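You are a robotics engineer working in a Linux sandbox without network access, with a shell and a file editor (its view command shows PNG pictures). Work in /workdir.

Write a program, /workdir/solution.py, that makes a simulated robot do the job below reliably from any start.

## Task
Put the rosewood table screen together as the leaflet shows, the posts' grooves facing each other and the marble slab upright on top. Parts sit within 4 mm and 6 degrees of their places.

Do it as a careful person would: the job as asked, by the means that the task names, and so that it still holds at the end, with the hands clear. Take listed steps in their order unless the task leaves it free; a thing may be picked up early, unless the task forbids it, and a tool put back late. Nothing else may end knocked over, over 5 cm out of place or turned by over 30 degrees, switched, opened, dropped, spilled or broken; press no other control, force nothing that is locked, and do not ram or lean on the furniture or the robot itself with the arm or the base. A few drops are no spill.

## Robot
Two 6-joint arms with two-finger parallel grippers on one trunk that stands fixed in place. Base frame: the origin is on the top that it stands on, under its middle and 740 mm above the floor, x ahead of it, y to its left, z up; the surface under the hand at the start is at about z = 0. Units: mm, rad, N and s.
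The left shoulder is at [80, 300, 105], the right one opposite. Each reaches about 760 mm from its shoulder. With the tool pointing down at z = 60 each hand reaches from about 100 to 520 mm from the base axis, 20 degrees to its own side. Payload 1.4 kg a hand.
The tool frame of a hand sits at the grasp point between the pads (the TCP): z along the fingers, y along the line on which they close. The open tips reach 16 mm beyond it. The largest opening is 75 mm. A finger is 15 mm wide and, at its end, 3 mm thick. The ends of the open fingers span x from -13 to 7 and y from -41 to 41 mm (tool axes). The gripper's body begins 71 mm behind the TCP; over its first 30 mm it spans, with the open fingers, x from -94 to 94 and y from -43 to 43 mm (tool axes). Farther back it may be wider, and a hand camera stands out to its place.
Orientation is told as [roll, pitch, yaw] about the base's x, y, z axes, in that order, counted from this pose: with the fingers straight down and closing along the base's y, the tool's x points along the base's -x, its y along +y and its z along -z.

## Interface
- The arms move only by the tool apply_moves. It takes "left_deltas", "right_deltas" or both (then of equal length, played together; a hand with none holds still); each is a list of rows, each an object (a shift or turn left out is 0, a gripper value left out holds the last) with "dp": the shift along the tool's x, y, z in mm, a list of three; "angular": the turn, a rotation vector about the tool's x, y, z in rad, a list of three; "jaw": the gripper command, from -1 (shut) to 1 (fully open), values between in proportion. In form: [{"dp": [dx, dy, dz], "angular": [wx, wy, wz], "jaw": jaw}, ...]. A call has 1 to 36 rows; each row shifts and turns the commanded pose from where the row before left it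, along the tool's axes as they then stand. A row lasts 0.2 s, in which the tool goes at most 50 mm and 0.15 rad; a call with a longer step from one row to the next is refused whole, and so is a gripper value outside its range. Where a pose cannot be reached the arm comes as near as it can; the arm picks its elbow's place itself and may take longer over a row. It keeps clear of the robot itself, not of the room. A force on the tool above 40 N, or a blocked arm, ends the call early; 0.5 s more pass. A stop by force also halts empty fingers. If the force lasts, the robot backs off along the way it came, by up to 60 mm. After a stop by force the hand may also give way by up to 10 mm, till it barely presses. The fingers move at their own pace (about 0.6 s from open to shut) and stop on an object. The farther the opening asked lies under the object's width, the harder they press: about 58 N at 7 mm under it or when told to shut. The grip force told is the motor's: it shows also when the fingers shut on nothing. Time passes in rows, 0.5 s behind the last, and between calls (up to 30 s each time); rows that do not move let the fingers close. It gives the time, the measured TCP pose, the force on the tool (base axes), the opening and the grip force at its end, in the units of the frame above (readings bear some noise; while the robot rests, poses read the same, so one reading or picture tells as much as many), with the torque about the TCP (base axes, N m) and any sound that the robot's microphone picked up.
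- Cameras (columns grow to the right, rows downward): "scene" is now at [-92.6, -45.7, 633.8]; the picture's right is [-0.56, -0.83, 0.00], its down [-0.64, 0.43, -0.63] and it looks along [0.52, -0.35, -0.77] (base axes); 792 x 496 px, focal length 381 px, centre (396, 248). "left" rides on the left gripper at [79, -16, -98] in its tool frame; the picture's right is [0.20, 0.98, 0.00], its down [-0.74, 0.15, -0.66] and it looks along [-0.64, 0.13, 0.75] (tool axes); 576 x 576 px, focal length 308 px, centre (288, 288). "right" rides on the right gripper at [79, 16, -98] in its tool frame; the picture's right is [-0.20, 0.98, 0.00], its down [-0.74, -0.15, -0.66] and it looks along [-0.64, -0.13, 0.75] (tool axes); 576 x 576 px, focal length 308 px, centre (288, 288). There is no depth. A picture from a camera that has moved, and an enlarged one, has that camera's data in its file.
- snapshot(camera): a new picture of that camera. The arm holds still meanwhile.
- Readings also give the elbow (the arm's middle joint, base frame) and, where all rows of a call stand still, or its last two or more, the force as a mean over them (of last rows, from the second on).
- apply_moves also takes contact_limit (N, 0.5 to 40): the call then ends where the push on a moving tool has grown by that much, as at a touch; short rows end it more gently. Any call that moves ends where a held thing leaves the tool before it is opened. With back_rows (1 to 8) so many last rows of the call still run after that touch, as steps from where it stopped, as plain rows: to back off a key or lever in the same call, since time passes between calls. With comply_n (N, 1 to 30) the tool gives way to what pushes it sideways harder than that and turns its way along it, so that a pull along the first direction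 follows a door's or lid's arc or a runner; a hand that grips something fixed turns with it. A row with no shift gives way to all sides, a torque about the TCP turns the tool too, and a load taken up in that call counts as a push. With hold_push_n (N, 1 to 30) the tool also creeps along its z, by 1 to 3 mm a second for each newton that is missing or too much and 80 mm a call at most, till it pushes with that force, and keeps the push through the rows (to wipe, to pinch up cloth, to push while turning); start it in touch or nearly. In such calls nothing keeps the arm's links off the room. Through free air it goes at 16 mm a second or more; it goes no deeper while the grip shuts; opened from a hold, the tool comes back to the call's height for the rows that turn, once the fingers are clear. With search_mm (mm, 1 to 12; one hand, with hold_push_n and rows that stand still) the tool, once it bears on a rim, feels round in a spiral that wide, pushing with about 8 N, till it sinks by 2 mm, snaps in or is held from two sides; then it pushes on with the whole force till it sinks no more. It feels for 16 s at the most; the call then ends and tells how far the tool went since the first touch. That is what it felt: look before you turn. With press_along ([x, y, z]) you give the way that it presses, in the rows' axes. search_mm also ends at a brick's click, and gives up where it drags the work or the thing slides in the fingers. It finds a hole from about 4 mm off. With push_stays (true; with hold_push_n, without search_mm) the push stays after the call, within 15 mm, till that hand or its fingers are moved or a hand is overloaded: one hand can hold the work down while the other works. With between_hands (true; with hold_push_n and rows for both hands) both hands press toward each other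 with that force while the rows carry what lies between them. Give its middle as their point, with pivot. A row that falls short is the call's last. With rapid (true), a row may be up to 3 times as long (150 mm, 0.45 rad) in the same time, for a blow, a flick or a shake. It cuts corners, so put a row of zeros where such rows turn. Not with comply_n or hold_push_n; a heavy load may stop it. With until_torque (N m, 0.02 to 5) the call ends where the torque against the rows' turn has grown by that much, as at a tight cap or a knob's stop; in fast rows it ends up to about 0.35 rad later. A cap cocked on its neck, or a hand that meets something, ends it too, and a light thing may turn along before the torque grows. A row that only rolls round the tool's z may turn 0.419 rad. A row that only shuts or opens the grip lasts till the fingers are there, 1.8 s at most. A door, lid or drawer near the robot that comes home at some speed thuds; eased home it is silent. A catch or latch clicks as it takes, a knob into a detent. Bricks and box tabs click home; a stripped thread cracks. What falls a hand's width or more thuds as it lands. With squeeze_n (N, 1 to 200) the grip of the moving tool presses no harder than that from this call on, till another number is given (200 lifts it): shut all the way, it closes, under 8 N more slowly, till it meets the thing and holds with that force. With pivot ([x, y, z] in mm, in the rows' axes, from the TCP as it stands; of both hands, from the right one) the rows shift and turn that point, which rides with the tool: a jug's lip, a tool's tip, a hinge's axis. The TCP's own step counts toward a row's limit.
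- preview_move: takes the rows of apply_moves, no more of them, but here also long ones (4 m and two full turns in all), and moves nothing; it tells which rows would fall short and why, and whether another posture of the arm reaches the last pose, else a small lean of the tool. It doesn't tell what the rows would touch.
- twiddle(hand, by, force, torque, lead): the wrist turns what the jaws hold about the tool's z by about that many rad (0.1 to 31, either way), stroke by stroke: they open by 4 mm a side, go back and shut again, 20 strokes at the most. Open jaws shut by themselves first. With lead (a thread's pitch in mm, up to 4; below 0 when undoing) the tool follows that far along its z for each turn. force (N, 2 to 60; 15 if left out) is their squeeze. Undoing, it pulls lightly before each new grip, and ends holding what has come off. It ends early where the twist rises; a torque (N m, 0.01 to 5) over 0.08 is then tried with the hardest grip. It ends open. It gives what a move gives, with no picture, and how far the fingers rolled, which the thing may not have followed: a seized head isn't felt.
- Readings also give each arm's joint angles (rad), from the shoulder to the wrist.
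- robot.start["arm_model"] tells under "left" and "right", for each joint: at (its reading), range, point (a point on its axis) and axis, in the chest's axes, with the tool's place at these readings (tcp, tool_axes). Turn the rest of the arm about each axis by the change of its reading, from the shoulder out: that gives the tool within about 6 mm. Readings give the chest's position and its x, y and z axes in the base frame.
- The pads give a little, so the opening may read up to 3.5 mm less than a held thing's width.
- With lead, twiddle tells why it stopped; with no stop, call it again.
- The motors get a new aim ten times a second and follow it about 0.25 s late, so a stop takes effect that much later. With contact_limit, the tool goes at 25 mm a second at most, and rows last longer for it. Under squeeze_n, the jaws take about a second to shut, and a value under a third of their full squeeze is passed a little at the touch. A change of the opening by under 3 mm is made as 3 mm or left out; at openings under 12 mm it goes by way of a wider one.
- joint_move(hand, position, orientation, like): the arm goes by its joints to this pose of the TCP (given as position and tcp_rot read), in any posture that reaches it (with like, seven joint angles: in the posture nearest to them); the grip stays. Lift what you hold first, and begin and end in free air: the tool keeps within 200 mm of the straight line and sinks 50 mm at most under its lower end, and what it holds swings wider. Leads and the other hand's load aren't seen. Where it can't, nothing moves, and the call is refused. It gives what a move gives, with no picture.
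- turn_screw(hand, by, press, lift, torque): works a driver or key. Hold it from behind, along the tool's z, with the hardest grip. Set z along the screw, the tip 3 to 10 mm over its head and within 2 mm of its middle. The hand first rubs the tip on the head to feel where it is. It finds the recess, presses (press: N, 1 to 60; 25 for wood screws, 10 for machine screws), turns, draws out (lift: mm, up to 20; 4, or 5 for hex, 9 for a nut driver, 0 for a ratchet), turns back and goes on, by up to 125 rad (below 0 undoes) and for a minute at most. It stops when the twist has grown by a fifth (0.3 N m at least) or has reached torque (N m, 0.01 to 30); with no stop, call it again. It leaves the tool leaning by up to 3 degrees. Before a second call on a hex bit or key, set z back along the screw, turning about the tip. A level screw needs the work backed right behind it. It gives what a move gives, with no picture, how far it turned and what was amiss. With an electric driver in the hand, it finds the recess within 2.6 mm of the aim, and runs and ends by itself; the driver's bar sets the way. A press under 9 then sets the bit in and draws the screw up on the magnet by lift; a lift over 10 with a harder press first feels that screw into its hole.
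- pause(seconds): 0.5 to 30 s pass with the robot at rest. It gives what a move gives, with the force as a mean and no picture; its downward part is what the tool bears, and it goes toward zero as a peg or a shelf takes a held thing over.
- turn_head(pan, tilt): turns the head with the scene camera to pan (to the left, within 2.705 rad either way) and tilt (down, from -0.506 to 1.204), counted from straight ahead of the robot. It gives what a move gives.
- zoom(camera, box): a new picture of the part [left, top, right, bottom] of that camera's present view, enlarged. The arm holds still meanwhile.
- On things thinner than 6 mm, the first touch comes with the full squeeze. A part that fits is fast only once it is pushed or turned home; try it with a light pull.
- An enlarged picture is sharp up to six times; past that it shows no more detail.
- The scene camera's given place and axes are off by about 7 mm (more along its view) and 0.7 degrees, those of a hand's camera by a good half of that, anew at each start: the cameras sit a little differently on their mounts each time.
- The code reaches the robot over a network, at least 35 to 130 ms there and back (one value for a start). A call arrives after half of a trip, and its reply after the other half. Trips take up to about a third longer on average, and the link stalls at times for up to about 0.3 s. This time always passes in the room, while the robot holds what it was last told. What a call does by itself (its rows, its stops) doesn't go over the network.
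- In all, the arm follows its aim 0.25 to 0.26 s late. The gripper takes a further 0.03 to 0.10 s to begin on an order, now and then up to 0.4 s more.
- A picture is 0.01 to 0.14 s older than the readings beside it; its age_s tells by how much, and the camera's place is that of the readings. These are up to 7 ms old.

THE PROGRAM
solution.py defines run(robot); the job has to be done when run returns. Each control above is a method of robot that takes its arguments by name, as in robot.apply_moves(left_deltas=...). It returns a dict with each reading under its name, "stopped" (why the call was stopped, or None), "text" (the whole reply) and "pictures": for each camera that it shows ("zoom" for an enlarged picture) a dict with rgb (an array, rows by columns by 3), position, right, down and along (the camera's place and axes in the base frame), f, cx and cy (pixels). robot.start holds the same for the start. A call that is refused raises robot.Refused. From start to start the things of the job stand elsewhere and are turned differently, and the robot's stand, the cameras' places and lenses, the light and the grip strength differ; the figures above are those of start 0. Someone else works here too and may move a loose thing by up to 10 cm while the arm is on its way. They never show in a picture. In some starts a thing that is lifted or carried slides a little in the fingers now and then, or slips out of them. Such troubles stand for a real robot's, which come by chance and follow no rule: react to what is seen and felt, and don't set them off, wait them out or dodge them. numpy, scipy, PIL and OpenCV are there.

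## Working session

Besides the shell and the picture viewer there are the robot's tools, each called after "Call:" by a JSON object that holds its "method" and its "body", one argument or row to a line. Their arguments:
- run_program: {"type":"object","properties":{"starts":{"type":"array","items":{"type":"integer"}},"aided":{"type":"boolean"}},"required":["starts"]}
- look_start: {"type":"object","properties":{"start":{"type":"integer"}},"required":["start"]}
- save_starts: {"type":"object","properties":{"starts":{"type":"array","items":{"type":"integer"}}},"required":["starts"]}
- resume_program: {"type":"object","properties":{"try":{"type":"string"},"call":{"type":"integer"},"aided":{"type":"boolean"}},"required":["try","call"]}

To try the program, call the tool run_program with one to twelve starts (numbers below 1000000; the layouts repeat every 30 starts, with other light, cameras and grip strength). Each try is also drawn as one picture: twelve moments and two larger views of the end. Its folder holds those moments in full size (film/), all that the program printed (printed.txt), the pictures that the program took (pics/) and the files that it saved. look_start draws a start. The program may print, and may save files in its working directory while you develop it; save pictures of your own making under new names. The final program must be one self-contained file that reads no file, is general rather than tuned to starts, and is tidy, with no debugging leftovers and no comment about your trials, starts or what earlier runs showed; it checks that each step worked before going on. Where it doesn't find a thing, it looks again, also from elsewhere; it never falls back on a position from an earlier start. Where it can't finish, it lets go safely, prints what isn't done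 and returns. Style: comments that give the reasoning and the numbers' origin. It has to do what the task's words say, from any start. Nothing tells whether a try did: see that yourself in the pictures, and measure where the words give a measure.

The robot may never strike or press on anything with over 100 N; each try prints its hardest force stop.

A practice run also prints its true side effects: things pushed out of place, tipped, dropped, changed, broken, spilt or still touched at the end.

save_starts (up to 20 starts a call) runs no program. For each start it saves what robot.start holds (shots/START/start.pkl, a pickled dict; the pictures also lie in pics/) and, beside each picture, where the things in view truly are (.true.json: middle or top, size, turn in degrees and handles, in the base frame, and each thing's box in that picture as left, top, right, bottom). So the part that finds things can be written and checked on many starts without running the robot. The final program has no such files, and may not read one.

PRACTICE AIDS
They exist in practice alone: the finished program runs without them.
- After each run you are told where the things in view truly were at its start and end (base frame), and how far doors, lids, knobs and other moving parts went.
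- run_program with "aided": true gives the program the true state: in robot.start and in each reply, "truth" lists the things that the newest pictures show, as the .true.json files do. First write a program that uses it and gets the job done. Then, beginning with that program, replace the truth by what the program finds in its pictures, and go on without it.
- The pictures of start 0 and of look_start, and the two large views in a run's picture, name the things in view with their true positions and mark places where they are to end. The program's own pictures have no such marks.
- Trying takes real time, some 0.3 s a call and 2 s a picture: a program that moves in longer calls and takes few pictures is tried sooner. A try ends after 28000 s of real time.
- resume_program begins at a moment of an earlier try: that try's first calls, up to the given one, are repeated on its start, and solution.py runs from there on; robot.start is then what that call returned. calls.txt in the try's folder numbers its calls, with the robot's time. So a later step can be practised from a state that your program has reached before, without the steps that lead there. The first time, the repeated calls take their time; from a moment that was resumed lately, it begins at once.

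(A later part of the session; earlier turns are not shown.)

```bash
cd /workdir; cat src/f_grasps.py; sed -n 1,250p src/g_plan.py
```

```text
# ---------------------------------------------------------------------------------------------
# Ways to hold each part
# ---------------------------------------------------------------------------------------------

Grasp = namedtuple('Grasp', 'pose width opening cost')    # the tool's pose in the part's frame
TIP_HALF = 9.5         # half the width of a fingertip
TIP_CLEAR = 3.3        # left between a fingertip and what the part lies on


def grasp_at(tip, azimuth, tilt, width, cost=0.0, roll=0):
    """Grasp with the middle of the fingertips at this point of the part."""
    # The thin parts stand close together in the holder, so the fingers open less for them.
    opening = width + (12 if width < 10 else 16)
    return Grasp(shift(*tip) @ leaning(azimuth, tilt, roll) @ shift(3.5, 0, -17), width, opening, cost)


def tip_height(floor, tilt):
    return floor + TIP_CLEAR + TIP_HALF * abs(np.sin(tilt * DEG))


def post_grasps():
    grasps = []
    for azimuth in (0, 90, 180, 270):
        half, width = (9, 20) if azimuth % 180 == 0 else (10, 18)
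        # From the side: to raise a post that lies (the hand cannot be quite level over the
        # stand, hence the tilts below 90), or only to lay it down elsewhere.
        sides = [(tilt, z, 0, abs(z - 55) / 30) for tilt in (55, 63, 72) for z in (40, 55, 70, 85)]
        sides += [(tilt, 55, roll, 1.0) for tilt in (90, 110) for roll in (0, 180)] + [(70, 55, 180, 1.0)]
        for tilt, z, roll, cost in sides:
            tip = turn(Z, azimuth * DEG)[:3, :3] @ [-tip_height(-half, 90 - tilt), 0, z]
            grasps.append(grasp_at(tip, azimuth, tilt, width, cost, roll))
        # From above: to turn a post that stands.
        for tilt in (12, 24, 36, 48):
            tip = turn(Z, azimuth * DEG)[:3, :3] @ [tilt / 5, 0, POST_LENGTH - 26]
            grasps.append(grasp_at(tip, azimuth, tilt, width, 0.5))
    return grasps


def bracket_grasps():
    """The fingers have to stay off the post, which is 1 mm from the straight edge.

    Either their sloping back edge is toward it, with the hand tilted so that this edge is
    upright, or their straight front edge is, with the camera above the post.
    """
    return ([grasp_at((x, 0, z), 0, tilt, 8, (8 - x) / 5)
             for tilt in (42, 48, 55) for x, z in ((8, 20), (8, 30), (3, 15))]
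            + [grasp_at((4.5, 0, z), 180, tilt, 8, 0.5) for tilt in (-30, -20, -10, 0) for z in (20, 30)])


def bar_grasps(floor, width):
    """Panel and rail; held off the middle, the hand fits lower between the posts."""
    return [grasp_at((x, 0, tip_height(floor, tilt)), 0, tilt, width, abs(x) / 30)
            for tilt in (-15, 0, 8, 15, 22, 30, 40) for x in (-48, -36, -24, -12, 0)]


def stand_grasps():
    """By the beam while it is bare, or by the end of a foot."""
    beam = [grasp_at((0, 0, tip_height(5, tilt)), 0, tilt, 17.6) for tilt in (-15, 0, 20, 35)]
    feet = [grasp_at((x, -42, tip_height(1, tilt)), 90, tilt, 28, 2.0)
            for x in (-POST_X, POST_X) for tilt in (44, 52)]
    return beam + feet


def from_both_ends(grasps):
    return grasps + [grasp._replace(pose=HALF_TURN @ grasp.pose) for grasp in grasps]


GRASPS = {'post': post_grasps(), 'bracket': bracket_grasps(),
          'panel': from_both_ends(bar_grasps(HOLDER_TOP - SLOTS['panel'][2, 3], 8)),
          'rail': from_both_ends(bar_grasps(0, 18)),
          # By the top of the frame, over its centre of mass; so high up the hand has to lean.
          'slab': from_both_ends([grasp_at((12, 0, SLAB_HEIGHT - 17), 0, tilt, 14) for tilt in (34, 42, 50, 58)]),
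          'stand': from_both_ends(stand_grasps())}


# ---------------------------------------------------------------------------------------------
# Planning.  Costs are on one scale, on which a move of the stand is about ten.
# ---------------------------------------------------------------------------------------------

TIGHT = 2.5            # least clearance of a hand that creeps, guided by a close look
ROOMY = 18.0           # clearance on the way: a moving arm trails its aim and cuts corners
HOVER = 8.0            # height over the mouth of a seat at which a part is lined up
LIFT_OUT = 20.0        # takes any part out of its slot or mortise, which are 14 to 18 deep
SLACK_NOW, SLACK_LATER = 0.07, 0.13    # rad to spare in the joints; readings are 0.04 off
WALL = 5000.0
RELAY_COST, TWIST_COST, TURN_COST, SHIFT_COST = 14.0, 8.0, 9.0, 15.0

# One pick and place.  `hand` is the tool's pose at the pick and `goal` the part's at the end, both
# in the base frame; the part is let go `drop` above the goal, which lies in `seat`, if in any.
Move = namedtuple('Move', 'name side grasp hand goal seat drop ways', defaults=[None])


def prisms_of(bodies):
    """Outline from above and height of each solid."""
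    solids = [apply(pose, solid) for body, pose in bodies for solid in body.solids]
    return [(cv2.convexHull(solid[:, :2].astype(np.float32))[:, 0], solid[:, 2].max()) for solid in solids]


def bodies_of(scene, without=()):
    return [(shape_of(name), pose) for name, pose in scene.items() if name not in without]


class Space:
    """Obstacles as a relief with 1 mm cells.  Nothing here overhangs, so up is always free."""

    def __init__(self, prisms, limits=None):
        self.prisms, self.limits, self.reliefs = sorted(prisms, key=lambda p: p[1]), limits, {}
        outlines = np.vstack([outline for outline, _ in prisms]) if limits is None else limits
        self.origin = outlines.min(0) - 45
        self.size = (outlines.max(0) + 45 - self.origin).astype(int)

    def relief(self, margin):
        if margin not in self.reliefs:
            heights = np.full(self.size[::-1], -WALL if self.limits is None else WALL, np.float32)
            if self.limits is not None:
                cv2.fillConvexPoly(heights, (self.limits - self.origin).astype(np.int32), -WALL)
            for outline, top in self.prisms:
                outline = np.round((outline - self.origin) * 8).astype(np.int32)
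                cv2.fillConvexPoly(heights, outline, float(top + margin), shift=3)
                cv2.polylines(heights, [outline], True, float(top + margin), int(2 * margin), shift=3)
            self.reliefs[margin] = heights
        return self.reliefs[margin]

    def clear(self, points, margin, table=True):
        """Whether all points (along the last axis but one) keep the margin, also from the table."""
        x = np.clip(points[..., 0] + (0.5 - self.origin[0]), 0, self.size[0] - 1).astype(int)
        y = np.clip(points[..., 1] + (0.5 - self.origin[1]), 0, self.size[1] - 1).astype(int)
        heights = self.relief(margin)[y, x]
        return (points[..., 2] > (np.maximum(heights, margin) if table else heights)).all(-1)

    def fits(self, side, q, skin, margin, table=True):
        """Whether an arm with these points on its tool is in reach and clear, for each row of q."""
        good = slack(q) > 0.03
        links = link_poses(side, q[good])
        arm = np.concatenate([apply(links[link], LINKS[link].skin[::3]) for link in (2, 3)], 1)
        good[good] = self.clear(apply(links[-1], skin), margin, table) & self.clear(arm, max(margin, ROOMY))
        return good

    def tightness(self, side, grasp, hand):
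        """Cost of how near the hand, shut or open, comes to anything."""
        skin = apply(hand, np.vstack([hand_skin(side, grasp.width), open_skin(side, grasp)]))
        cost = np.inf
        for margin, then in ((TIGHT, 3.0), (4.0, 1.0), (6.5, 0.0)):
            if skin[:, 2].min() < TIGHT or not self.clear(skin, margin, table=False):
                break
            cost = then
        return cost

    def way_out(self, side, hand, skin):
        """The end of a short straight way from a tight spot into free air, or None."""
        back = -hand[:3, 2] * [1, 1, 0]
        level = [unit(back)] + [[np.cos(a), np.sin(a), 0] for a in np.arange(8) * np.pi / 4]
        ways = [[0, 0, 1]] + [unit(np.add(way, [0, 0, rise])) for rise in (1.5, 0.5, 0) for way in level]
        found = []
        for way in ways:
            steps = np.arange(1, 45)[:, None] * 4.0 * way
            poses = shift(*steps.T) @ hand
            q = joints_for(side, poses)
            for k in range(1, min([len(steps)] + [end for end, _ in found]), 2):
                if slack(q[k]) < SLACK_NOW or not self.fits(side, q[k - 1:k + 1], skin, TIGHT - 0.5).all():
                    break
                if self.fits(side, q[k:k + 1], skin, ROOMY + 2)[0]:
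                    found.append((k - 8, steps[k]))    # a later way has to be 30 mm shorter to win
                    break
        return found[-1][1] if found else None

    def route(self, side, start, goal, skin, margin):
        """Joint angles of the corners of a free way, or None."""
        ends = [start, goal]
        raised = [joints_for(side, shift(z=z) @ tool_pose(side, q)) for q in ends for z in (40, 90, 150)]
        reared = [q + share * (np.r_[q[0], PARKED[1:4], q[4:]] - q) for q in ends for share in (0.35, 0.7, 1)]
        nodes = ends + [q for q in raised + reared + [np.r_[q[0], PARKED[1:]] for q in ends] if slack(q) > 0.05]
        known = {}

        def free(i, j):
            if (i, j) not in known:
                way = joint_way(side, nodes[i], nodes[j], 12)
                known[i, j] = all(self.fits(side, way[k::4], skin, margin).all() for k in (2, 0, 1, 3))
            return known[i, j]

        def length(path):
            return sum(np.linalg.norm((nodes[a] - nodes[b]) * [1, 1, 1, 0.6, 0.5, 0.3]) + 0.1
                       for a, b in zip(path, path[1:]))

        paths = [(0, *via, 1) for count in range(3) for via in itertools.permutations(range(2, len(nodes)), count)]
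        for path in sorted(paths, key=length):
            if all(free(a, b) for a, b in zip(path, path[1:])):
                return [nodes[k] for k in path[1:]]
        return None


def open_skin(side, grasp):
    return hand_skin(side, grasp.opening)


def laden_skin(side, grasp, name):
    return np.vstack([hand_skin(side, grasp.width), apply(inverse(grasp.pose), shape_of(name).skin)])


def joint_way(side, start, goal, step, angle=0.12):
    """Joint angles from start (left out) to goal, so close that the tool keeps to step and angle."""
    tools = tool_pose(side, np.linspace(start, goal, 11))
    gaps = np.array([gap(a, b) for a, b in zip(tools, tools[1:])])
    return np.linspace(start, goal, int(10 * (gaps / [step, angle]).max()) + 2)[1:]


def strain(side, hands, rise, least):
    """Cost of reaching each of these tool poses and of rising from it; infinite if impossible."""
    spare = np.minimum(*(slack(joints_for(side, shift(z=z) @ hands)) for z in (0, rise)))
    far = np.linalg.norm(hands[..., :2, 3] - BASES[side][:2], axis=-1)
    # Far out the arm is softer and less exact.  Keeping to one arm saves getting to know the other.
    cost = 20 * np.maximum(0.28 - spare, 0) + np.maximum(far - 420, 0) / 80 + 0.5 * (side == 'left')
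    return np.where(spare > least, cost, np.inf)


def entry_of(name, goal, seat):
    """Where a part waits before it goes down; a bracket also keeps off its post."""
    kind = kind_of(name)
    travel = TRAVEL[kind] if seat else 0.0
    return shift(z=travel + HOVER) @ goal @ shift(x=-4.0 * (kind == 'bracket' and bool(seat)))


def open_seats(filled):
    """The seats that come next in the leaflet's order."""
    free = [seat for seat in SEATS if seat not in filled]
    return [seat for seat in free if kind_of(seat) == kind_of(free[0])]


class Planner:
    """Finds the next move for one state of the work.

    `scene` has the poses of all things; `standing` tells which part stands in which seat, and
    `filled` which of these seats are done (a post may stand in its mortise but face wrongly).
    """

    def __init__(self, room, scene, standing, filled):
        self.room, self.scene, self.standing, self.filled = room, scene, standing, filled
        self.assembly = ['stand', *standing.values()]
        self.known = {}

    def space(self, side, without=()):
        key = ('space', side, frozenset(without))
            self.known[key] = self.room.space(side, bodies_of(self.scene, without))

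    def loose(self, kind):
        return [name for name in self.scene if kind_of(name) == kind and name not in self.assembly]

    def picks(self, name, gone=()):
        """{(side, grasp number): (cost, tool pose)} for taking a thing from where it is."""
        key = ('picks', name, frozenset(gone))
            found = self.known[key] = {}
            # The panel stands so near the slab that the hand has to lean away from the slab.
            leans = np.array((0, 5, -5, 7, -7, 9, -9) if name == 'panel' else (0,))
            raised = shift(z=15 * np.abs(leans) * DEG)    # the lower finger keeps its height
            for side, (number, grasp) in itertools.product(SIDES, enumerate(GRASPS[kind_of(name)])):
                at = shift(*(grasp.pose @ shift(z=10))[:3, 3])
                hands = self.scene[name] @ raised @ at @ turn(X, leans * DEG) @ inverse(at) @ grasp.pose
                for hand, lean, cost in zip(hands, leans, strain(side, hands, LIFT_OUT + 15, SLACK_NOW)):
                    if cost + abs(lean) / 2 < found.get((side, number), [np.inf])[0]:
                        cost += abs(lean) / 2 + self.space(side, {name, *gone}).tightness(side, grasp, hand)
                        if cost < found.get((side, number), [np.inf])[0]:
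                            found[side, number] = cost, hand

    def holds(self, kind, pose, present, stands, keys, least):
        """{key: (cost for each pose of the stand, drop)} for holding a part at a pose on the stand."""
        frame = Space(prisms_of([(SHAPES['stand'], np.eye(4))] + bodies_of({seat: SEATS[seat] for seat in present})))
        later = [name for name in self.scene if kind_of(name) in ORDER[:ORDER.index(kind)]]
        found = {}
        for side, number in keys:
            grasp = GRASPS[kind][number]
            # Between the posts the hand cannot always follow a panel or rail right down.
            for drop in range(0, 37 if kind in ('panel', 'rail') else 1, 4):
                hand = shift(z=drop) @ pose @ grasp.pose
                if hand[2, 2] > 0.2 or np.isinf(tight := frame.tightness(side, grasp, hand)):
                    continue
                hands = stands @ hand
                cost = strain(side, hands, TRAVEL[kind] + HOVER + 14 - drop, least)
                good = np.isfinite(cost)
                good[good] = self.space(side, self.assembly + later).fits(
                    side, joints_for(side, hands[good]), open_skin(side, grasp)[::23], 8.0, table=False)
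                found[side, number] = np.where(good, cost + tight + grasp.cost + drop / 6, np.inf), drop
                break
        return found

    def ways_to_fill(self, seat, name, present, stands, least):
        """Options (cost for each pose of the stand, key, pose on the stand, drop) for a seat."""
        kind = kind_of(seat)
        earlier = [other for other in self.scene if kind_of(other) in ORDER[:ORDER.index(kind)]]
        gone = [] if seat in open_seats(self.filled) else earlier
        firsts = {key: cost for key, (cost, _) in self.picks(name, gone).items()}
        if kind in RESTS and name not in self.assembly and firsts:
            # What lies awkwardly on the table can first be laid down otherwise.
            for side, (number, grasp) in itertools.product(SIDES, enumerate(GRASPS[kind])):
                if apply(self.scene[name] @ grasp.pose, open_skin(side, grasp))[:, 2].min() > TIGHT:
                    firsts.setdefault((side, number), RELAY_COST)
        poses = [(SEATS[seat] @ symmetry, 0.0) for symmetry in SYMMETRIES[kind]]
        if kind == 'post' and name not in self.assembly:
            # A hand that has raised a post is on its groove's side, where the other post may be.
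            # The tenon is square, so the post can be set in facing sideways and turned afterwards.
            tops = [(side, n) for side in SIDES for n, grasp in enumerate(GRASPS[kind]) if grasp.pose[2, 3] > 105]
            right = self.holds(kind, SEATS[seat], present, stands, tops, least)
            for wrong in SEATS[seat] @ turn(Z, np.array([90, -90]) * DEG):
                twists = [cost + right[key][0] for key, (cost, _) in
                          self.holds(kind, wrong, present, stands, right, least).items()]
                if twists:
                    poses.append((wrong, TWIST_COST + np.min(twists, 0)))
        return [(firsts[key] + cost + extra, key, pose, drop) for pose, extra in poses
                for key, (cost, drop) in self.holds(kind, pose, present, stands, firsts, least).items()]

    def passable(self, move):
        """Whether the hand gets in and out at both ends of a move."""
        name, side, grasp = move[:3]
        before, during = self.space(side), self.space(side, [name])
        after = self.room.space(side, bodies_of({**self.scene, name: move.goal}))
        laden = laden_skin(side, grasp, name)
        ends = ((before, move.hand, open_skin(side, grasp)),
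                (during, shift(z=LIFT_OUT + 2) @ move.hand, laden),
                (during, entry_of(name, move.goal, move.seat) @ grasp.pose, laden),
                (after, shift(z=move.drop) @ move.goal @ grasp.pose, open_skin(side, grasp)))
        ways = []
        for space, hand, skin in ends:
```

```bash
cd /workdir; sed -n 250,470p src/g_plan.py; cat src/h_arm.py
```

```text
        for space, hand, skin in ends:
            ways.append(space.way_out(side, hand, skin))
            if ways[-1] is None:
                return None
        return move._replace(ways=ways)

    def part_move(self, avoid=()):
        """(cost, move) that brings a next part toward its seat with the stand where it is."""
        stand, options = self.scene['stand'], []
        begun = [seat for seat in self.standing if seat not in self.filled]
        for seat in begun or open_seats(self.filled):
            present = [other for other in self.standing if other != seat]
            for name in [self.standing[seat]] if begun else self.loose(kind_of(seat)):
                options += [(cost[0] + 4 * list(avoid).count((name, key)), name, key, stand @ pose, seat, drop)
                            for cost, key, pose, drop in self.ways_to_fill(seat, name, present, stand[None], SLACK_NOW)]
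        for cost, name, key, goal, seat, drop in sorted(options, key=lambda option: option[0])[:25]:
            if np.isinf(cost):
                break
            if key not in self.picks(name):
                move = self.relay(name, key)
            else:
                move = Move(name, key[0], GRASPS[kind_of(name)][key[1]], self.picks(name)[key][1], goal, seat, drop)
                move = self.passable(move)
            if move:
                return cost, move
        return np.inf, None

    def relay(self, name, wanted):
        """A move that lays a thing where the wanted grasp can take it, or None."""
        kind, pose = kind_of(name), self.scene[name]
        centre = (pose @ [*shape_of(name).centre, 1]) * [1, 1, 0, 0]
        spots = self.room.spots(30, 15)
        poses = spots @ shift(*-centre[:3]) @ pose
        good = self.space(wanted[0], [name]).clear(apply(poses, shape_of(name).skin[::7]), 25, table=False)
        poses = poses[good & self.room.on_top(apply(poses, shape_of(name).corners))]

        def cost_at(side, number):
            grasp = GRASPS[kind][number]
            cost = strain(side, poses @ grasp.pose, LIFT_OUT + 15, SLACK_LATER)
            good = np.isfinite(cost)
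            good[good] = self.space(side, [name]).fits(
                side, joints_for(side, poses[good] @ grasp.pose), open_skin(side, grasp)[::23], 10.0, table=False)
            return np.where(good, cost + grasp.cost, np.inf)

        then = cost_at(*wanted) + np.linalg.norm(poses[:, :2, 3] - pose[:2, 3], axis=1) / 100
        options = [(cost + cost_at(*key) + then, key, hand) for key, (cost, hand) in self.picks(name).items()]
        for cost, key, hand in sorted(options, key=lambda option: option[0].min(initial=np.inf))[:4]:
            if np.isfinite(cost.min(initial=np.inf)):
                move = Move(name, key[0], GRASPS[kind][key[1]], hand, poses[cost.argmin()], None, 0)
                if move := self.passable(move):
                    return move
        return None

    def stand_prospects(self):
        """Poses for the stand (its present one first) and the cost of the rest of the job there."""
        spots = self.room.spots(20, 15)
        space, skin = self.space(None, self.assembly), SHAPES['stand'].skin[::9]
        free = space.clear(apply(spots, skin), 12.0, table=False) & self.room.on_top(apply(spots, skin))
        free = free.reshape(-1, 360 // 15)
        stands = np.concatenate([self.scene['stand'][None], spots[free.ravel()]])
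        place = np.nonzero(free)[0]
        cramped = 8.0 * (1 - free.mean(1)) ** 0.3    # where it cannot turn all the way round
        tables, values = {}, {}

        def table(seat, filled):
            kind = kind_of(seat)
            present = tuple(sorted(s for s in filled if kind_of(s) != 'bracket' or kind != 'bracket'))
            if (seat, present) not in tables:
                names = [self.standing[seat]] if seat in self.standing else self.loose(kind)
                costs = [np.min([option[0] for option in self.ways_to_fill(seat, name, present, stands, SLACK_LATER)]
                                + [np.full(len(stands), np.inf)], 0) for name in names[::max(len(names) - 1, 1)]]
                # Any of the loose parts may be the one left for this seat.
                tables[seat, present] = np.mean(costs, 0)
            return tables[seat, present]

        def with_moves(value):
            turned = np.full(len(free), np.inf)
            np.minimum.at(turned, place, value[1:])
            turned = np.r_[np.inf, (turned + cramped)[place] + TURN_COST]
            far = np.linalg.norm(stands[:, :2, 3] - stands[value.argmin(), :2, 3], axis=1)
            return np.minimum(np.minimum(value, turned), value.min() + SHIFT_COST + far / 20)

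        def value(filled):
            if len(filled) == len(SEATS):
                return np.zeros(len(stands))
            if filled not in values:
                begun = [seat for seat in self.standing if seat not in filled]
                # A step that seems impossible everywhere must not blind the choice for the others.
                values[filled] = np.min([table(seat, filled) + np.minimum(with_moves(value(filled | {seat})), 500)
                                         for seat in begun or open_seats(filled)], 0)
            return values[filled]

        return stands, value(frozenset(self.filled))

    def stand_move(self, goal):
        """The first of at most three moves that bring the stand to the goal, or None."""
        start = self.scene['stand']
        way = np.concatenate([start[None], straight(start, goal, 10, 0.05)])
        load = np.vstack([apply(inverse(start) @ self.scene[name], shape_of(name).skin[::3]) for name in self.assembly])
        space = self.space(None, self.assembly)
        lifts = [z for z in ((0,) if self.standing else (0, 35))
                 if space.clear(apply(shift(z=z) @ way[2:], load), 4.0, table=False).all()]
        if not lifts:
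            return None
        frame = Space(prisms_of(bodies_of({seat: SEATS[seat] for seat in self.standing}) or [(TRUNK, shift(500))]))
        legs = []
        for side, grasp in itertools.product(SIDES, GRASPS['stand']):
            if lifts[0] and grasp.cost:
                continue
            hands = way @ grasp.pose
            cost = strain(side, hands, max(lifts[0], 20), SLACK_NOW + 0.03) + frame.tightness(side, grasp, grasp.pose)
            good = np.isfinite(cost)
            good[good] = self.space(side, self.assembly).fits(
                side, joints_for(side, shift(z=lifts[0]) @ hands[good]), open_skin(side, grasp)[::3], 5.0, table=False)
            legs.append((side, grasp, cost, np.append(good, False)))
        at, first = 0, None
        for _ in range(1 if lifts[0] else 3):
            ends = [at + good[at:].argmin() - 1 for _, _, _, good in legs]
            best = max(range(len(legs)), key=lambda k: (ends[k], -legs[k][1].cost - legs[k][2][at:ends[k] + 1].max(initial=0)))
            if ends[best] <= at:
                return None
            side, grasp, at = *legs[best][:2], ends[best]
            first = first or Move('stand', side, grasp, start @ grasp.pose, way[at], None, lifts[0])
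            if at == len(way) - 1:
                moved = self.moved_to(first.goal)
                ends = ((self, first.hand), (moved, first.goal @ first.grasp.pose))
                skin = open_skin(first.side, first.grasp)
                ways = [state.space(first.side).way_out(first.side, hand, skin) for state, hand in ends]
                if all(way is not None for way in ways):
                    return first._replace(ways=[ways[0], None, None, ways[1]])
                return None
        return None

    def moved_to(self, stand):
        """The planner for the same state with the stand elsewhere."""
        change = stand @ inverse(self.scene['stand'])
        scene = {name: change @ pose if name in self.assembly else pose for name, pose in self.scene.items()}
        return Planner(self.room, scene, self.standing, self.filled)

    def next_move(self, settled, avoid):
        """The best move now.  While the stand is `settled`, it is moved only if it has to be."""
        cost, move = self.part_move(avoid)
        if move and settled:
            return move
        stands, values = self.stand_prospects()
        here = self.scene['stand']
        # While it is bare, the stand is the same after half a turn.
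        offsets = inverse(here) @ stands
        angles = np.abs(np.arctan2(offsets[:, 1, 0], offsets[:, 0, 0]))
        if not self.standing:
            stands = np.where((angles > np.pi / 2)[:, None, None], stands @ HALF_TURN, stands)
            angles = np.minimum(angles, np.pi - angles)
        distances = np.linalg.norm(offsets[:, :2, 3], axis=1)
        totals = values + np.r_[0, np.full(len(values) - 1, TURN_COST)] + angles + distances / (25 if self.standing else 80)
        tried = []
        for k in np.argsort(totals):
            if k == 0 and move or np.isinf(totals[k]) or len(tried) > 40:
                break
            if k and all(gap(stands[k], other)[0] > 25 or gap(stands[k], other)[1] > 0.2 for other in tried):
                tried.append(stands[k])
                first = self.stand_move(stands[k])
                if first and self.moved_to(stands[k]).part_move(avoid)[1]:
                    return first
        return move


def grown(points, margin):
    """Outline from above of the points, with a margin round it."""
    ring = margin * np.array([[np.cos(a), np.sin(a)] for a in np.arange(16) * np.pi / 8])
    return cv2.convexHull((points[:, None, :2] + ring).reshape(-1, 2).astype(np.float32))[:, 0]


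def inside(outline, points):
    normals = (np.roll(outline, -1, 0) - outline)[:, ::-1] * [-1, 1]
    return (points[..., :2] @ normals.T >= (outline * normals).sum(1)).all(-1)


class Room:
    """What is not part of the job: the robot's fixed parts, the resting arm, clutter and walls."""

    def __init__(self, parked, first_reach):
        self.parked, self.first_reach = parked, first_reach
        self.clutter, self.top, self.limits = [], None, None

    def bound(self, scene):
        """Table and room are convex, so all is safe that lies between things known to be safe."""
        points = [apply(pose, shape_of(name).corners) for name, pose in scene.items() if kind_of(name) != 'leaflet']
        points += [apply(pose, box((-210, 210), [0], [0])) for name, pose in scene.items() if kind_of(name) == 'leaflet']
        points = np.vstack(points + list(BASES.values()))
        # The things lie well inside the table's rim, and the walls stand beyond that.
        self.top = grown(points, 45)
        self.limits = grown(np.vstack([grown(points, 170), grown(self.first_reach, 30)]), 0)

    def on_top(self, points):
        return inside(self.top, points).all(-1)

    def within_limits(self, points):
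        return inside(self.limits, points)

    def spots(self, step, degrees):
        """A grid of poses on the table, all turns of one place together."""
        places = np.mgrid[100:560:step, -640:640:step].reshape(2, -1).T
        places = places[self.on_top(places[:, None])]
        return (shift(*places.T)[:, None] @ turn(Z, np.arange(0, 360, degrees) * DEG)).reshape(-1, 4, 4)

    def space(self, side, bodies):
        """The space for this arm, or for a thing on the table (side None)."""
        resting = [piece for other in SIDES if side not in (None, other)
                   for piece in arm_bodies(other, self.parked[other], 75)]
        return Space(prisms_of(bodies + resting + FIXED_BODIES) + self.clutter, self.limits)


# ---------------------------------------------------------------------------------------------
# Moving an arm
# ---------------------------------------------------------------------------------------------

MOST_ROWS, WIDEST = 36, 75.0
CREEP = 3.0            # mm a row; at this even pace the joints' friction stays the same
RUN_UP = 12.0          # mm of such motion after which the friction has settled


class Arm:
    """Goals are true poses of the tool.  The aim sent to the motors differs from the goal by the
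    believed error of the readings, and by a lead that makes up for friction and sag."""

    def __init__(self, robot, belief, side):
        self.robot, self.belief, self.side = robot, belief, side
        self.aim, self.aim_known = self.reading(robot.start), False
        self.lead = np.zeros(6)
        self.mirror = np.array([-1, 1, 1, 1, -1, -1]) if side == 'left' else np.ones(6)
        self.note(robot.start)

    def reading(self, reply):
        rotation = Rotation.from_euler('xyz', reply[f'{self.side}_tcp_rot']).as_matrix()
        return make_pose(rotation, reply[f'{self.side}_position']) @ FINGERS_DOWN

    def note(self, reply):
        """Take in a reply.  Joint and tool readings bear separate noise, so both are used."""
        told = np.array(reply[f'{self.side}_joint angles'])
        told = self.mirror * np.r_[told[[0, 1, 3, 4]], np.pi / 2 - told[5], -told[6]]
        solved = joints_for(self.side, self.reading(reply))
        self.note_joints(told if np.isnan(solved).any() else (told + solved) / 2,
                         reply[f'{self.side}_gripper_width'])

    def note_joints(self, joints, opening):
        self.belief.read_arm(self.side, joints, joints_for(self.side, self.aim), opening)

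    def pose(self):
        return self.belief.pose(self.side)

    def opening(self):
        return self.belief.opening[self.side]

    def play(self, rows):
        reply = self.robot.apply_moves(**{f'{self.side}_deltas': rows})
        if reply['stopped']:
            self.aim, self.aim_known = self.reading(reply), False
        self.note(reply)
        if reply['stopped']:
            raise Trouble(f"the {self.side} arm was stopped: {reply['stopped']}")

    def send(self, corners, step):
        """Move the aim straight through these poses, at this many mm a row or less."""
        corners = [self.aim, *corners]
        aims = [aim for a, b in zip(corners, corners[1:]) for aim in straight(a, b, step, min(step / 100, 0.14))]
        for first in range(0, len(aims), MOST_ROWS):
            rows = []
            for aim in aims[first:first + MOST_ROWS]:
                motion, self.aim = untwist(inverse(self.aim) @ aim), aim
                rows.append({'dp': motion[:3].tolist(), 'angular': motion[3:].tolist()})
            self.play(rows)

    def set_opening(self, opening):
        self.play([{'jaw': 2 * opening / WIDEST - 1}])

    def aimed_joints(self, q):
        if slack(q) < 0:
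            raise Trouble(f'a pose is out of reach of the {self.side} arm')
        return np.clip(q - self.belief.joint_error(self.side, q) + self.lead, JOINT_LOW + 0.005, JOINT_HIGH - 0.005)

    def aim_for(self, goal):
        return tool_pose(self.side, self.aimed_joints(joints_for(self.side, goal)))

    def line(self, goals, step=CREEP):
        """Go straight to one goal, or through several, at this many mm a row."""
        self.send([self.aim_for(goal) for goal in np.reshape(goals, (-1, 4, 4))], step)

    def swing(self, q):
        """Go to these true joint angles, all joints evenly; only for free air."""
        self.lead = np.zeros(6)
        goal = self.aimed_joints(q)
        self.send(tool_pose(self.side, joint_way(self.side, self.belief.joints[self.side], goal, 30)), 40.0)
        # Rows only add to the robot's own aim, which is not told; a joint move sets it outright.
        if not self.aim_known or np.abs(goal - self.belief.joints[self.side]).max() > 0.06:
            goal *= self.mirror
            self.note(self.robot.joint_move(
                hand=self.side, position=self.aim[:3, 3].tolist(),
                orientation=Rotation.from_matrix((self.aim @ FINGERS_DOWN)[:3, :3]).as_euler('xyz').tolist(),
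                like=[goal[0], goal[1], 0.0, goal[2], goal[3], np.pi / 2 - goal[4], -goal[5]]))
            self.aim_known = True

    def travel(self, space, q, skin, margins=(ROOMY, 12.0, 6.0)):
        """Go round the obstacles to these joint angles, keeping the widest margin that allows it."""
        for margin in margins:
            corners = space.route(self.side, self.belief.true_joints(self.side), q, skin, margin)
            if corners:
                for corner in corners:
                    self.swing(corner)
                return
        raise Trouble(f'the {self.side} arm finds no free way')

    def miss(self, goal, point=(0, 0, 0)):
        """From where this point of the tool is, to where it should be."""
        return (goal - self.pose())[:3] @ [*point, 1]

    def learn(self, goal):
        """Add what the joints fall short of the goal to the lead."""
        short = joints_for(self.side, goal) - self.belief.true_joints(self.side)
        self.lead = np.clip(self.lead + np.nan_to_num(short), -0.06, 0.06)

    def turn_back(self):
        """Friction changes sides when the motion does."""
        self.lead *= -0.5

    def settle(self, goal, back, tolerance, point=(0, 0, 0)):
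        """Come to the goal from the direction `back`, until the point is true across that direction.

        Friction holds the joints up to 2 mm short, on the side they came from.  Arriving just as
        the arm will go on makes that shortfall repeat, so that the lead can take it out.
        """
        behind = shift(*RUN_UP * unit(back)) @ goal
        for _ in range(7):
            start, end = self.aim_for(behind), self.aim_for(goal)
            self.send([start, *straight(start, end, CREEP + 0.1)], 8.0)
            miss = self.miss(goal, point)
            if np.linalg.norm(np.cross(miss, unit(back))) < tolerance and np.linalg.norm(miss) < 3 * tolerance:
                return
            self.learn(goal)
```

```bash
cd /workdir; cat src/i_eyes.py src/j_job.py
```

```text
# ---------------------------------------------------------------------------------------------
# Looking
# ---------------------------------------------------------------------------------------------

# Share of a model's edges that a fit finds: 0.4 to 0.85 if it is true, by the light; at most 0.33
# after a wide search in a wrong place, and under 0.2 on the bare table.
FOUND, STILL_THERE = 0.45, 0.3
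HEAD_TILT = 0.887      # shows the table from the robot's foot to the leaflet
WANTED = {'holder': 1, 'leaflet': 2, 'stand': 1, 'post': 2, 'rail': 1}


def node_of(camera):
    return f'{camera} camera'


class Eyes:
    def __init__(self, robot, belief, arms):
        self.robot, self.belief, self.arms = robot, belief, arms
        self.lenses = {camera: View(node_of(camera), picture) for camera, picture in robot.start['pictures'].items()}
        self.mounts = {}
        # The mounts are off by some 7 mm and 0.7 degrees, the hands' by half of that; most along the view.
        belief.put('head', None, camera_pose(robot.start['pictures']['scene']), spread(0.3, 0.03))
        belief.put(node_of('scene'), 'head', np.eye(4), spread([4, 4, 8], 0.5))

    def mount(self, side):
        """Learn where a resting hand's camera is said to sit."""
        picture = self.robot.snapshot(camera=side)['pictures'][side]
        self.mounts[side] = inverse(tool_pose(side, self.belief.joints[side])) @ camera_pose(picture)
        self.belief.put(node_of(side), side, self.mounts[side], spread([2.5, 2.5, 5], 0.3))

    def view(self, camera, window=None):
        if window is None:
            picture = self.robot.snapshot(camera=camera)['pictures'][camera]
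        else:
            picture = self.robot.zoom(camera=camera, box=window)['pictures']['zoom']
        if camera in SIDES:
            joints = joints_for(camera, camera_pose(picture) @ inverse(self.mounts[camera]))
            if np.isfinite(joints).all():
                self.arms[camera].note_joints(joints, self.belief.opening[camera])
        return View(node_of(camera), picture)

    def turn_head(self, pan, tilt=HEAD_TILT):
        self.robot.turn_head(pan=float(pan), tilt=float(tilt))
        picture = self.robot.snapshot(camera='scene')['pictures']['scene']
        self.belief.put('head', None, camera_pose(picture), spread(0.3, 0.03))
        return View(node_of('scene'), picture)

    def close_up(self, camera, points, margin):
        """An enlarged view of these points of the base frame, with some mm round them."""
        lens = self.lenses[camera]
        seen = apply(inverse(self.belief.pose(lens.camera)), points)
        if camera == 'scene' and not lens.covers(seen, 25).all():
            x, y, z = points.mean(0) - self.belief.pose('head')[:3, 3]
            self.turn_head(np.arctan2(y, x), min(np.arctan2(-z, np.hypot(x, y)), 1.2))
            seen = apply(inverse(self.belief.pose(lens.camera)), points)
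        pixels, border = lens.project(seen), margin * lens.focal / np.maximum(seen[:, 2:], 50)
        low, high = np.clip([(pixels - border).min(0), (pixels + border).max(0)], 0, lens.size)
        share = max(((high - low) / lens.size).max(), 1 / 5)
        if share > 0.9:
            return self.view(camera)
        low = np.clip((low + high - share * lens.size) / 2, 0, (1 - share) * lens.size)
        return self.view(camera, np.r_[low, low + share * lens.size].round().tolist())

    def corners(self, names):
        return np.vstack([apply(self.belief.pose(name), shape_of(name).corners) for name in names])

    def freedom(self, name):
        """Covariance of how a thing may have moved, when it has."""
        parent, pose = self.belief.parent[name], self.belief.local[name]
        if parent in SIDES:
            between_pads = adjoint(inverse(pose))
            return between_pads @ spread([5, 0.4, 5], np.array([0.8, 7, 0.8])) @ between_pads.T
        return on_table(name, pose, 10, 6) if parent is None else spread([0.6, 0.6, 4], 1.5)

    def around(self, eye):
        """The bodies other than the camera's own housing."""
        return [(owner, body, pose) for owner, body, pose in self.belief.bodies()
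                if not body.holds(apply(inverse(pose), eye[None, :3, 3]), 3.0)[0]]

    def model(self, view, name):
        """The thing with all that stands in it, and whatever may hide them in this view."""
        belief, family = self.belief, self.belief.family(name)
        members = [(shape_of(member), np.eye(4) if member == name else belief.local[member]) for member in family]
        eye = belief.pose(view.camera)
        others = [(body, inverse(eye) @ pose, 8.0 if owner in SIDES and node_of(owner) != view.camera else 1.0)
                  for owner, body, pose in self.around(eye) if owner not in family]
        return members, others

    def fit(self, view, name, slack_cov=0.0):
        members, others = self.model(view, name)
        expected = self.belief.relative(view.camera, name)[0]
        return fit_model(view, members, expected, self.belief.doubt(view.camera, name) + slack_cov, others)

    def recognise(self, view, name):
        """Correct the belief by this view of a thing.  True, False, or None if too little shows."""
        freedom = self.freedom(name)
        self.belief.loosen(name, 0.04 ** 2 * freedom)
        fit, moved = self.fit(view, name), self.fit(view, name, freedom)
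        if fit is None or fit.shown < 0.12:
            return None
        if moved and moved.support > max(fit.support + 0.06, FOUND):
            self.belief.loosen(name, freedom)
            fit = moved
        if fit.support < STILL_THERE:
            return False if fit.shown > 0.3 else None
        self.belief.observe(view.camera, name, fit.pose, fit.information)
        return True

    def look(self, camera, names, focus=None):
        """Look at the things, or at some points of them; tells for each whether it was there."""
        doubt = max(np.sqrt(self.belief.doubt(node_of(camera), name).diagonal()[:3].max()) for name in names)
        points = self.corners([member for name in names for member in self.belief.family(name)])
        view = self.close_up(camera, points if focus is None else focus, 14 + 2.5 * doubt)
        return {name: self.recognise(view, name) for name in names}

    def missing(self):
        """Kinds of things of which fewer are known than there are."""
        known = [kind_of(name) for name in self.belief.things()]
        return [kind for kind, count in WANTED.items() if known.count(kind) < count]

    def free_name(self, kind):
        names = [kind] if WANTED.get(kind, 1) == 1 else [f'{kind}{number + 1}' for number in range(WANTED[kind])]
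        return next((name for name in names if name not in self.belief.parent), None)

    def suppose(self, name, pose):
        self.belief.put(name, None, pose, on_table(name, pose, 12, 5))
        if name == 'holder':
            for part, slot in SLOTS.items():
                self.belief.put(part, name, slot, spread([0.7, 0.7, 0.3], 0.8))

    def identify(self, camera, kind, pose):
        """Enlarge a place where the colours fit, and take the model that fits its edges best."""
        view = self.close_up(camera, apply(pose, SHAPES[kind].corners), 30)
        trials = []
        for other, guess in look_alikes(kind, pose):
            name = self.free_name(other)
            if name:
                self.suppose(name, guess)
                fit = self.fit(view, name)
                if fit and fit.shown > 0.35:
                    trials.append((fit.support, name, guess, fit))
                self.belief.drop(name)
        if trials:
            support, name, guess, fit = max(trials, key=lambda trial: trial[0])
            if support > FOUND:
                self.suppose(name, guess)
                self.belief.observe(view.camera, name, fit.pose, fit.information)

    def survey(self):
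        """Search the whole table with the head's camera; returns its views, with the head's poses."""
        shots = [(self.turn_head(pan), self.belief.pose('head')) for pan in (0.35, -0.7)]
        for kind in self.missing():
            for view, head in shots:
                if kind in self.missing():
                    self.comb('scene', view, head @ self.belief.local[view.camera], kind)
        return shots

    def glance(self, side):
        """Take in all that a hand's camera sees."""
        view = self.view(side)
        for kind in ('stand', 'holder', 'post', 'rail'):
            for name in self.belief.things():
                if kind_of(name) == kind and self.belief.parent[name] is None:
                    self.recognise(view, name)
        for kind in self.missing():
            if kind != 'leaflet':
                self.comb(side, view, self.belief.pose(view.camera), kind)

    def in_sight(self, side, q, points):
        """For each posture, which points the hand's camera would see well."""
        cameras = tool_pose(side, q) @ self.mounts[side]
        rays = points - cameras[:, None, :3, 3]
        seen, distance = rays @ cameras[:, :3, :3], np.linalg.norm(rays, axis=2)
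        # The fingers cover the lower half of the picture.
        return (self.lenses[side].covers(seen, 110) & (seen[..., 1] < 0)
                & (distance < 420) & (rays[..., 2] < -0.55 * distance))

    def blind_spots(self, points):
        """Those of the points that the head's camera cannot see."""
        eye = self.belief.pose(node_of('scene'))[:3, 3]
        hidden = np.zeros(len(points), bool)
        for _, body, pose in self.belief.bodies():
            hidden |= body.hides(apply(inverse(pose), eye[None])[0], apply(inverse(pose), points), 5.0)
            hidden &= ~body.holds(apply(inverse(pose), points), 5.0)
        return points[hidden]

    def comb(self, camera, view, eye, kind):
        """Try the likeliest places for a kind of thing in one view."""
        covered = silhouettes(view, eye, [piece[1:] for piece in self.around(eye)], 1)
        found = [place for rest in RESTS[kind] for place in search(view, eye, covered, kind, rest)]
        tried = []
        for score, pose in sorted(found, key=lambda place: -place[0]):
            if kind not in self.missing() or len(tried) > 2 or score < {'leaflet': 0.15, 'post': 0.62, 'rail': 0.62}.get(kind, 0.5):
                break
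            centre = (pose @ [*SHAPES[kind].centre, 1])[None, :3]
            taken = any(shape_of(name).holds(apply(inverse(at), centre), 12.0)[0]
                        for name, at in self.belief.scene().items())
            if not taken and all(np.linalg.norm(centre - other) > 15 for other in tried):
                tried.append(centre)
                self.identify(camera, kind, pose)


def look_alikes(kind, pose):
    """Kinds and poses that show much the same patch of colour."""
    centre = shift(*(pose @ [*SHAPES[kind].centre, 1])[:2])
    about = centre @ HALF_TURN @ inverse(centre)
    if kind == 'holder':
        return [(kind, pose), (kind, about @ pose)]
    if kind not in ('post', 'rail'):
        return [(kind, pose)]
    length = pose[:3, Z if kind == 'post' else X]
    lying = centre @ turn(Z, np.arctan2(length[1], length[0]))
    return [('rail', lying @ rest) for rest in RESTS['rail']] + [
        ('post', lying @ end @ rest) for rest in RESTS['post'] for end in (np.eye(4), HALF_TURN)]


# ---------------------------------------------------------------------------------------------
# The job
# ---------------------------------------------------------------------------------------------

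UP = np.array([0.0, 0, 1])


class Job:
    def __init__(self, robot):
        self.belief = Belief()
        self.arms = {side: Arm(robot, self.belief, side) for side in SIDES}
        self.eyes = Eyes(robot, self.belief, self.arms)
        self.standing, self.filled = {}, set()
        self.practised, self.avoid, self.settled, self.working = set(), [], False, None
        self.room = None

    def space(self, side):
        return self.room.space(side, bodies_of(self.belief.scene()))

    def wake(self):
        """Draw both arms in, out of the head camera's way."""
        parked, reach = {}, []
        for side, arm in self.arms.items():
            start = self.belief.true_joints(side)
            parked[side] = np.r_[start[0], PARKED[1:]]
            reach += [apply(pose, body.corners) for q in (start, parked[side]) for body, pose in arm_bodies(side, q, WIDEST)]
            # Up first: the hand may start right behind the slab.
            arm.swing(start - [0, 0.3, 0, 0, 0, 0])
            arm.swing(parked[side])
            self.eyes.mount(side)
        self.room = Room(parked, np.vstack(reach))

    def take_stock(self):
        """Find whatever is missing: with the head's camera, and then where that cannot see."""
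        shots = self.eyes.survey()
        self.room.bound(self.belief.scene())
        table = np.mgrid[0:600:30, -630:631:30, 5:6].reshape(3, -1).T.astype(float)
        spots = self.eyes.blind_spots(table[self.room.within_limits(table)])
        # Nearest to the arm that stands among the parts first; a spot counts less once it was seen.
        worth = np.exp(-np.linalg.norm(spots - self.belief.pose('stand')[:3, 3], axis=1) / 200)
        for _ in range(6):
            if set(self.eyes.missing()) <= {'leaflet'}:
                break
            options = []
            for side in SIDES:
                q = self.free_postures(side)
                seen = self.eyes.in_sight(side, q, spots)
                best = (seen @ worth).argmax()
                options.append((seen[best] @ worth, side, q[best], seen[best]))
            _, side, q, seen = max(options, key=lambda option: option[0])
            worth[seen] *= 0.25
            self.peek(side, q)
        self.room.bound(self.belief.scene())

    def free_postures(self, side):
        """Random postures with the hand pointing down and so clear that the arm's errors do not matter."""
        q = np.random.default_rng(0).uniform(JOINT_LOW + 0.2, JOINT_HIGH - 0.2, (150000, 6))
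        tools = tool_pose(side, q)
        q = q[(tools[:, 2, 2] < -0.4) & (np.abs(tools[:, 2, 3] - 180) < 80)
              & (np.abs(joints_for(side, tools) - q).max(1) < 1e-6)]
        return q[self.space(side).fits(side, q, hand_skin(side, WIDEST)[::9], 45.0)]

    def peek(self, side, q):
        self.use(side)
        arm = self.arms[side]
        arm.travel(self.space(side), q, hand_skin(side, WIDEST), (35.0, ROOMY, 10.0))
        self.eyes.glance(side)

    def practise(self, side):
        """Look at the stand or the holder from very different postures, to learn the arm's errors."""
        q = self.free_postures(side)
        marks = np.array([self.belief.pose(name)[:3, 3] + 20 * UP for name in ('stand', 'holder')])
        q = q[self.eyes.in_sight(side, q, marks).any(1)]
        chosen = [WORKING_POSTURE]
        for _ in range(6):
            chosen.append(q[np.min([np.linalg.norm(q - other, axis=1) for other in chosen], 0).argmax()])
        del chosen[0]
        while chosen:
            here = self.belief.true_joints(side)
            self.peek(side, chosen.pop(np.argmin([np.linalg.norm(here - other) for other in chosen])))
        self.practised.add(side)

    def use(self, side):
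        if self.working not in (None, side):
            arm = self.arms[self.working]
            arm.travel(self.space(self.working), self.room.parked[self.working], hand_skin(self.working, round(arm.opening())))
        self.working = side

    def must_see(self, camera, names, focus=None):
        for name, seen in self.eyes.look(camera, names, focus).items():
            if seen is False:
                raise Trouble(f'the {name} is not where it was')

    def pick(self, move):
        name, side, grasp = move[:3]
        arm, belief = self.arms[side], self.belief
        names = [belief.parent[name], name] if belief.parent[name] else [name]
        way = move.ways[0]
        arm.set_opening(grasp.opening)

        def hand(back=0.0):
            return shift(*back * unit(way)) @ belief.pose(name) @ move.hand

        arm.travel(self.space(side), joints_for(side, hand(np.linalg.norm(way))), open_skin(side, grasp))
        self.must_see(side, names)
        arm.line(hand(22.0), 10.0)
        self.must_see(side, names)
        arm.settle(hand(RUN_UP), way, 1.0)
        arm.line(hand())
        if np.linalg.norm(arm.miss(hand())) > 1.5:
            arm.learn(hand())
            arm.line(hand())
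        arm.set_opening(0.0)
        if not -3.5 < arm.opening() - grasp.width < 2.0:
            raise Trouble(f'the grip on the {name} is {arm.opening():.0f} mm wide')
        # The pads have centred the thing and squared it up.
        held = inverse(belief.pose(side)) @ belief.pose(name)
        off = untwist(held @ grasp.pose)
        belief.put(name, side, twist(off * [1, 0, 1, 0, 1, 0]) @ inverse(grasp.pose), spread(0.1, 0.1))
        belief.loosen(name, 0.25 * self.eyes.freedom(name))

    def lower(self, arm, hand, press):
        """Creep down to a pose of the hand and a little on; returns how far above it the hand stuck."""
        aimed = -arm.miss(hand)[2]
        while True:
            aimed = max(aimed - 15.0, -press)
            arm.line(shift(z=aimed) @ hand)
            height = -arm.miss(hand)[2]
            if aimed == -press or height - aimed > 7.0:
                return height

    def place(self, move):
        name, side, grasp = move[:3]
        arm, belief = self.arms[side], self.belief
        kind = kind_of(name)

        def goal():
            return belief.pose('stand' if move.seat else None) @ move.goal

        def hand(pose):
            return pose @ inverse(belief.local[name])

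        def entry():
            return hand(entry_of(name, goal(), move.seat))

        lifted = shift(z=LIFT_OUT + 2) @ arm.pose()
        arm.turn_back()
        arm.line(lifted)
        arm.line(shift(*move.ways[1]) @ lifted, 8.0)
        self.must_see(side, [name])
        skin = laden_skin(side, grasp, name)
        arm.travel(self.space(side), joints_for(side, shift(*move.ways[2]) @ entry()), skin)
        names = [name, 'stand'] if move.seat else [name]
        self.must_see(side, names)
        arm.line(shift(z=6) @ entry(), 8.0)
        if move.seat:
            tip = np.array([0, 0, shape_of(name).corners[:, 2].min()])
            for round_ in range(4):
                self.must_see(side, names)
                if round_ == 1:
                    self.eyes.look('scene', names)
                over = hand(shift(z=TRAVEL[kind] + HOVER) @ goal())
                point = apply(belief.local[name], tip[None])[0]
                if round_ > 1 and np.linalg.norm(arm.miss(over, point)[:2]) < 0.6:
                    break
                arm.settle(over, UP, 0.5, point)
        end = hand(shift(z=move.drop) @ goal())
        height = self.lower(arm, end, 0.0 if move.drop else 4.0)
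        if height > 3.0:
            raise Trouble(f'the {name} sticks {height:.0f} mm above its place')
        arm.line(shift(z=height) @ end)
        belief.put(name, 'stand' if move.seat else None, move.goal, spread(0.2, 0.2))
        belief.loosen(name, 0.25 * self.eyes.freedom(name))
        arm.set_opening(grasp.opening)
        arm.turn_back()
        arm.line(shift(*20 * unit(move.ways[3])) @ end)
        arm.line(shift(*move.ways[3]) @ end, 8.0)
        self.must_see(side, names[::-1])
        if move.seat:
            self.standing[move.seat] = name
            errors = np.array([gap(belief.local[name], SEATS[move.seat] @ symmetry) for symmetry in SYMMETRIES[kind]])
            if ((errors[:, 0] < 2.5) & (errors[:, 1] < 4 * DEG)).any():
                self.filled.add(move.seat)

    def carry_stand(self, move):
        side, grasp = move.side, move.grasp
        arm, belief = self.arms[side], self.belief
        start = belief.pose('stand')
        way = np.concatenate([start[None], straight(start, move.goal, 20, 0.1)]) @ inverse(belief.local['stand'])
        arm.line(np.concatenate([shift(z=move.drop + 1) @ way, way[-1:]]), 6.0)
        pose = belief.pose('stand')
        pose = shift(*pose[:2, 3]) @ turn(Z, np.arctan2(pose[1, 0], pose[0, 0]))
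        belief.put('stand', None, pose, on_table('stand', pose, 4, 3))
        end = arm.pose()
        arm.line(end)
        arm.set_opening(grasp.opening)
        arm.turn_back()
        arm.line(shift(*20 * unit(move.ways[3])) @ end)
        arm.line(shift(*move.ways[3]) @ end, 8.0)
        self.must_see(side, ['stand'])

    def step(self):
        move = Planner(self.room, self.belief.scene(), self.standing, self.filled).next_move(self.settled, self.avoid)
        if move is None:
            raise Trouble('no way is found to go on')
        self.use(move.side)
        if move.side not in self.practised:
            return self.practise(move.side)
        move = move._replace(hand=inverse(self.belief.pose(move.name)) @ move.hand,
                             goal=inverse(self.belief.pose('stand' if move.seat else None)) @ move.goal)
        self.pick(move)
        self.settled = True
        return self.carry_stand(move) if move.name == 'stand' else self.place(move)


def run(robot):
    job = Job(robot)
    job.wake()
    job.take_stock()
    while len(job.filled) < len(SEATS):
        job.step()
```

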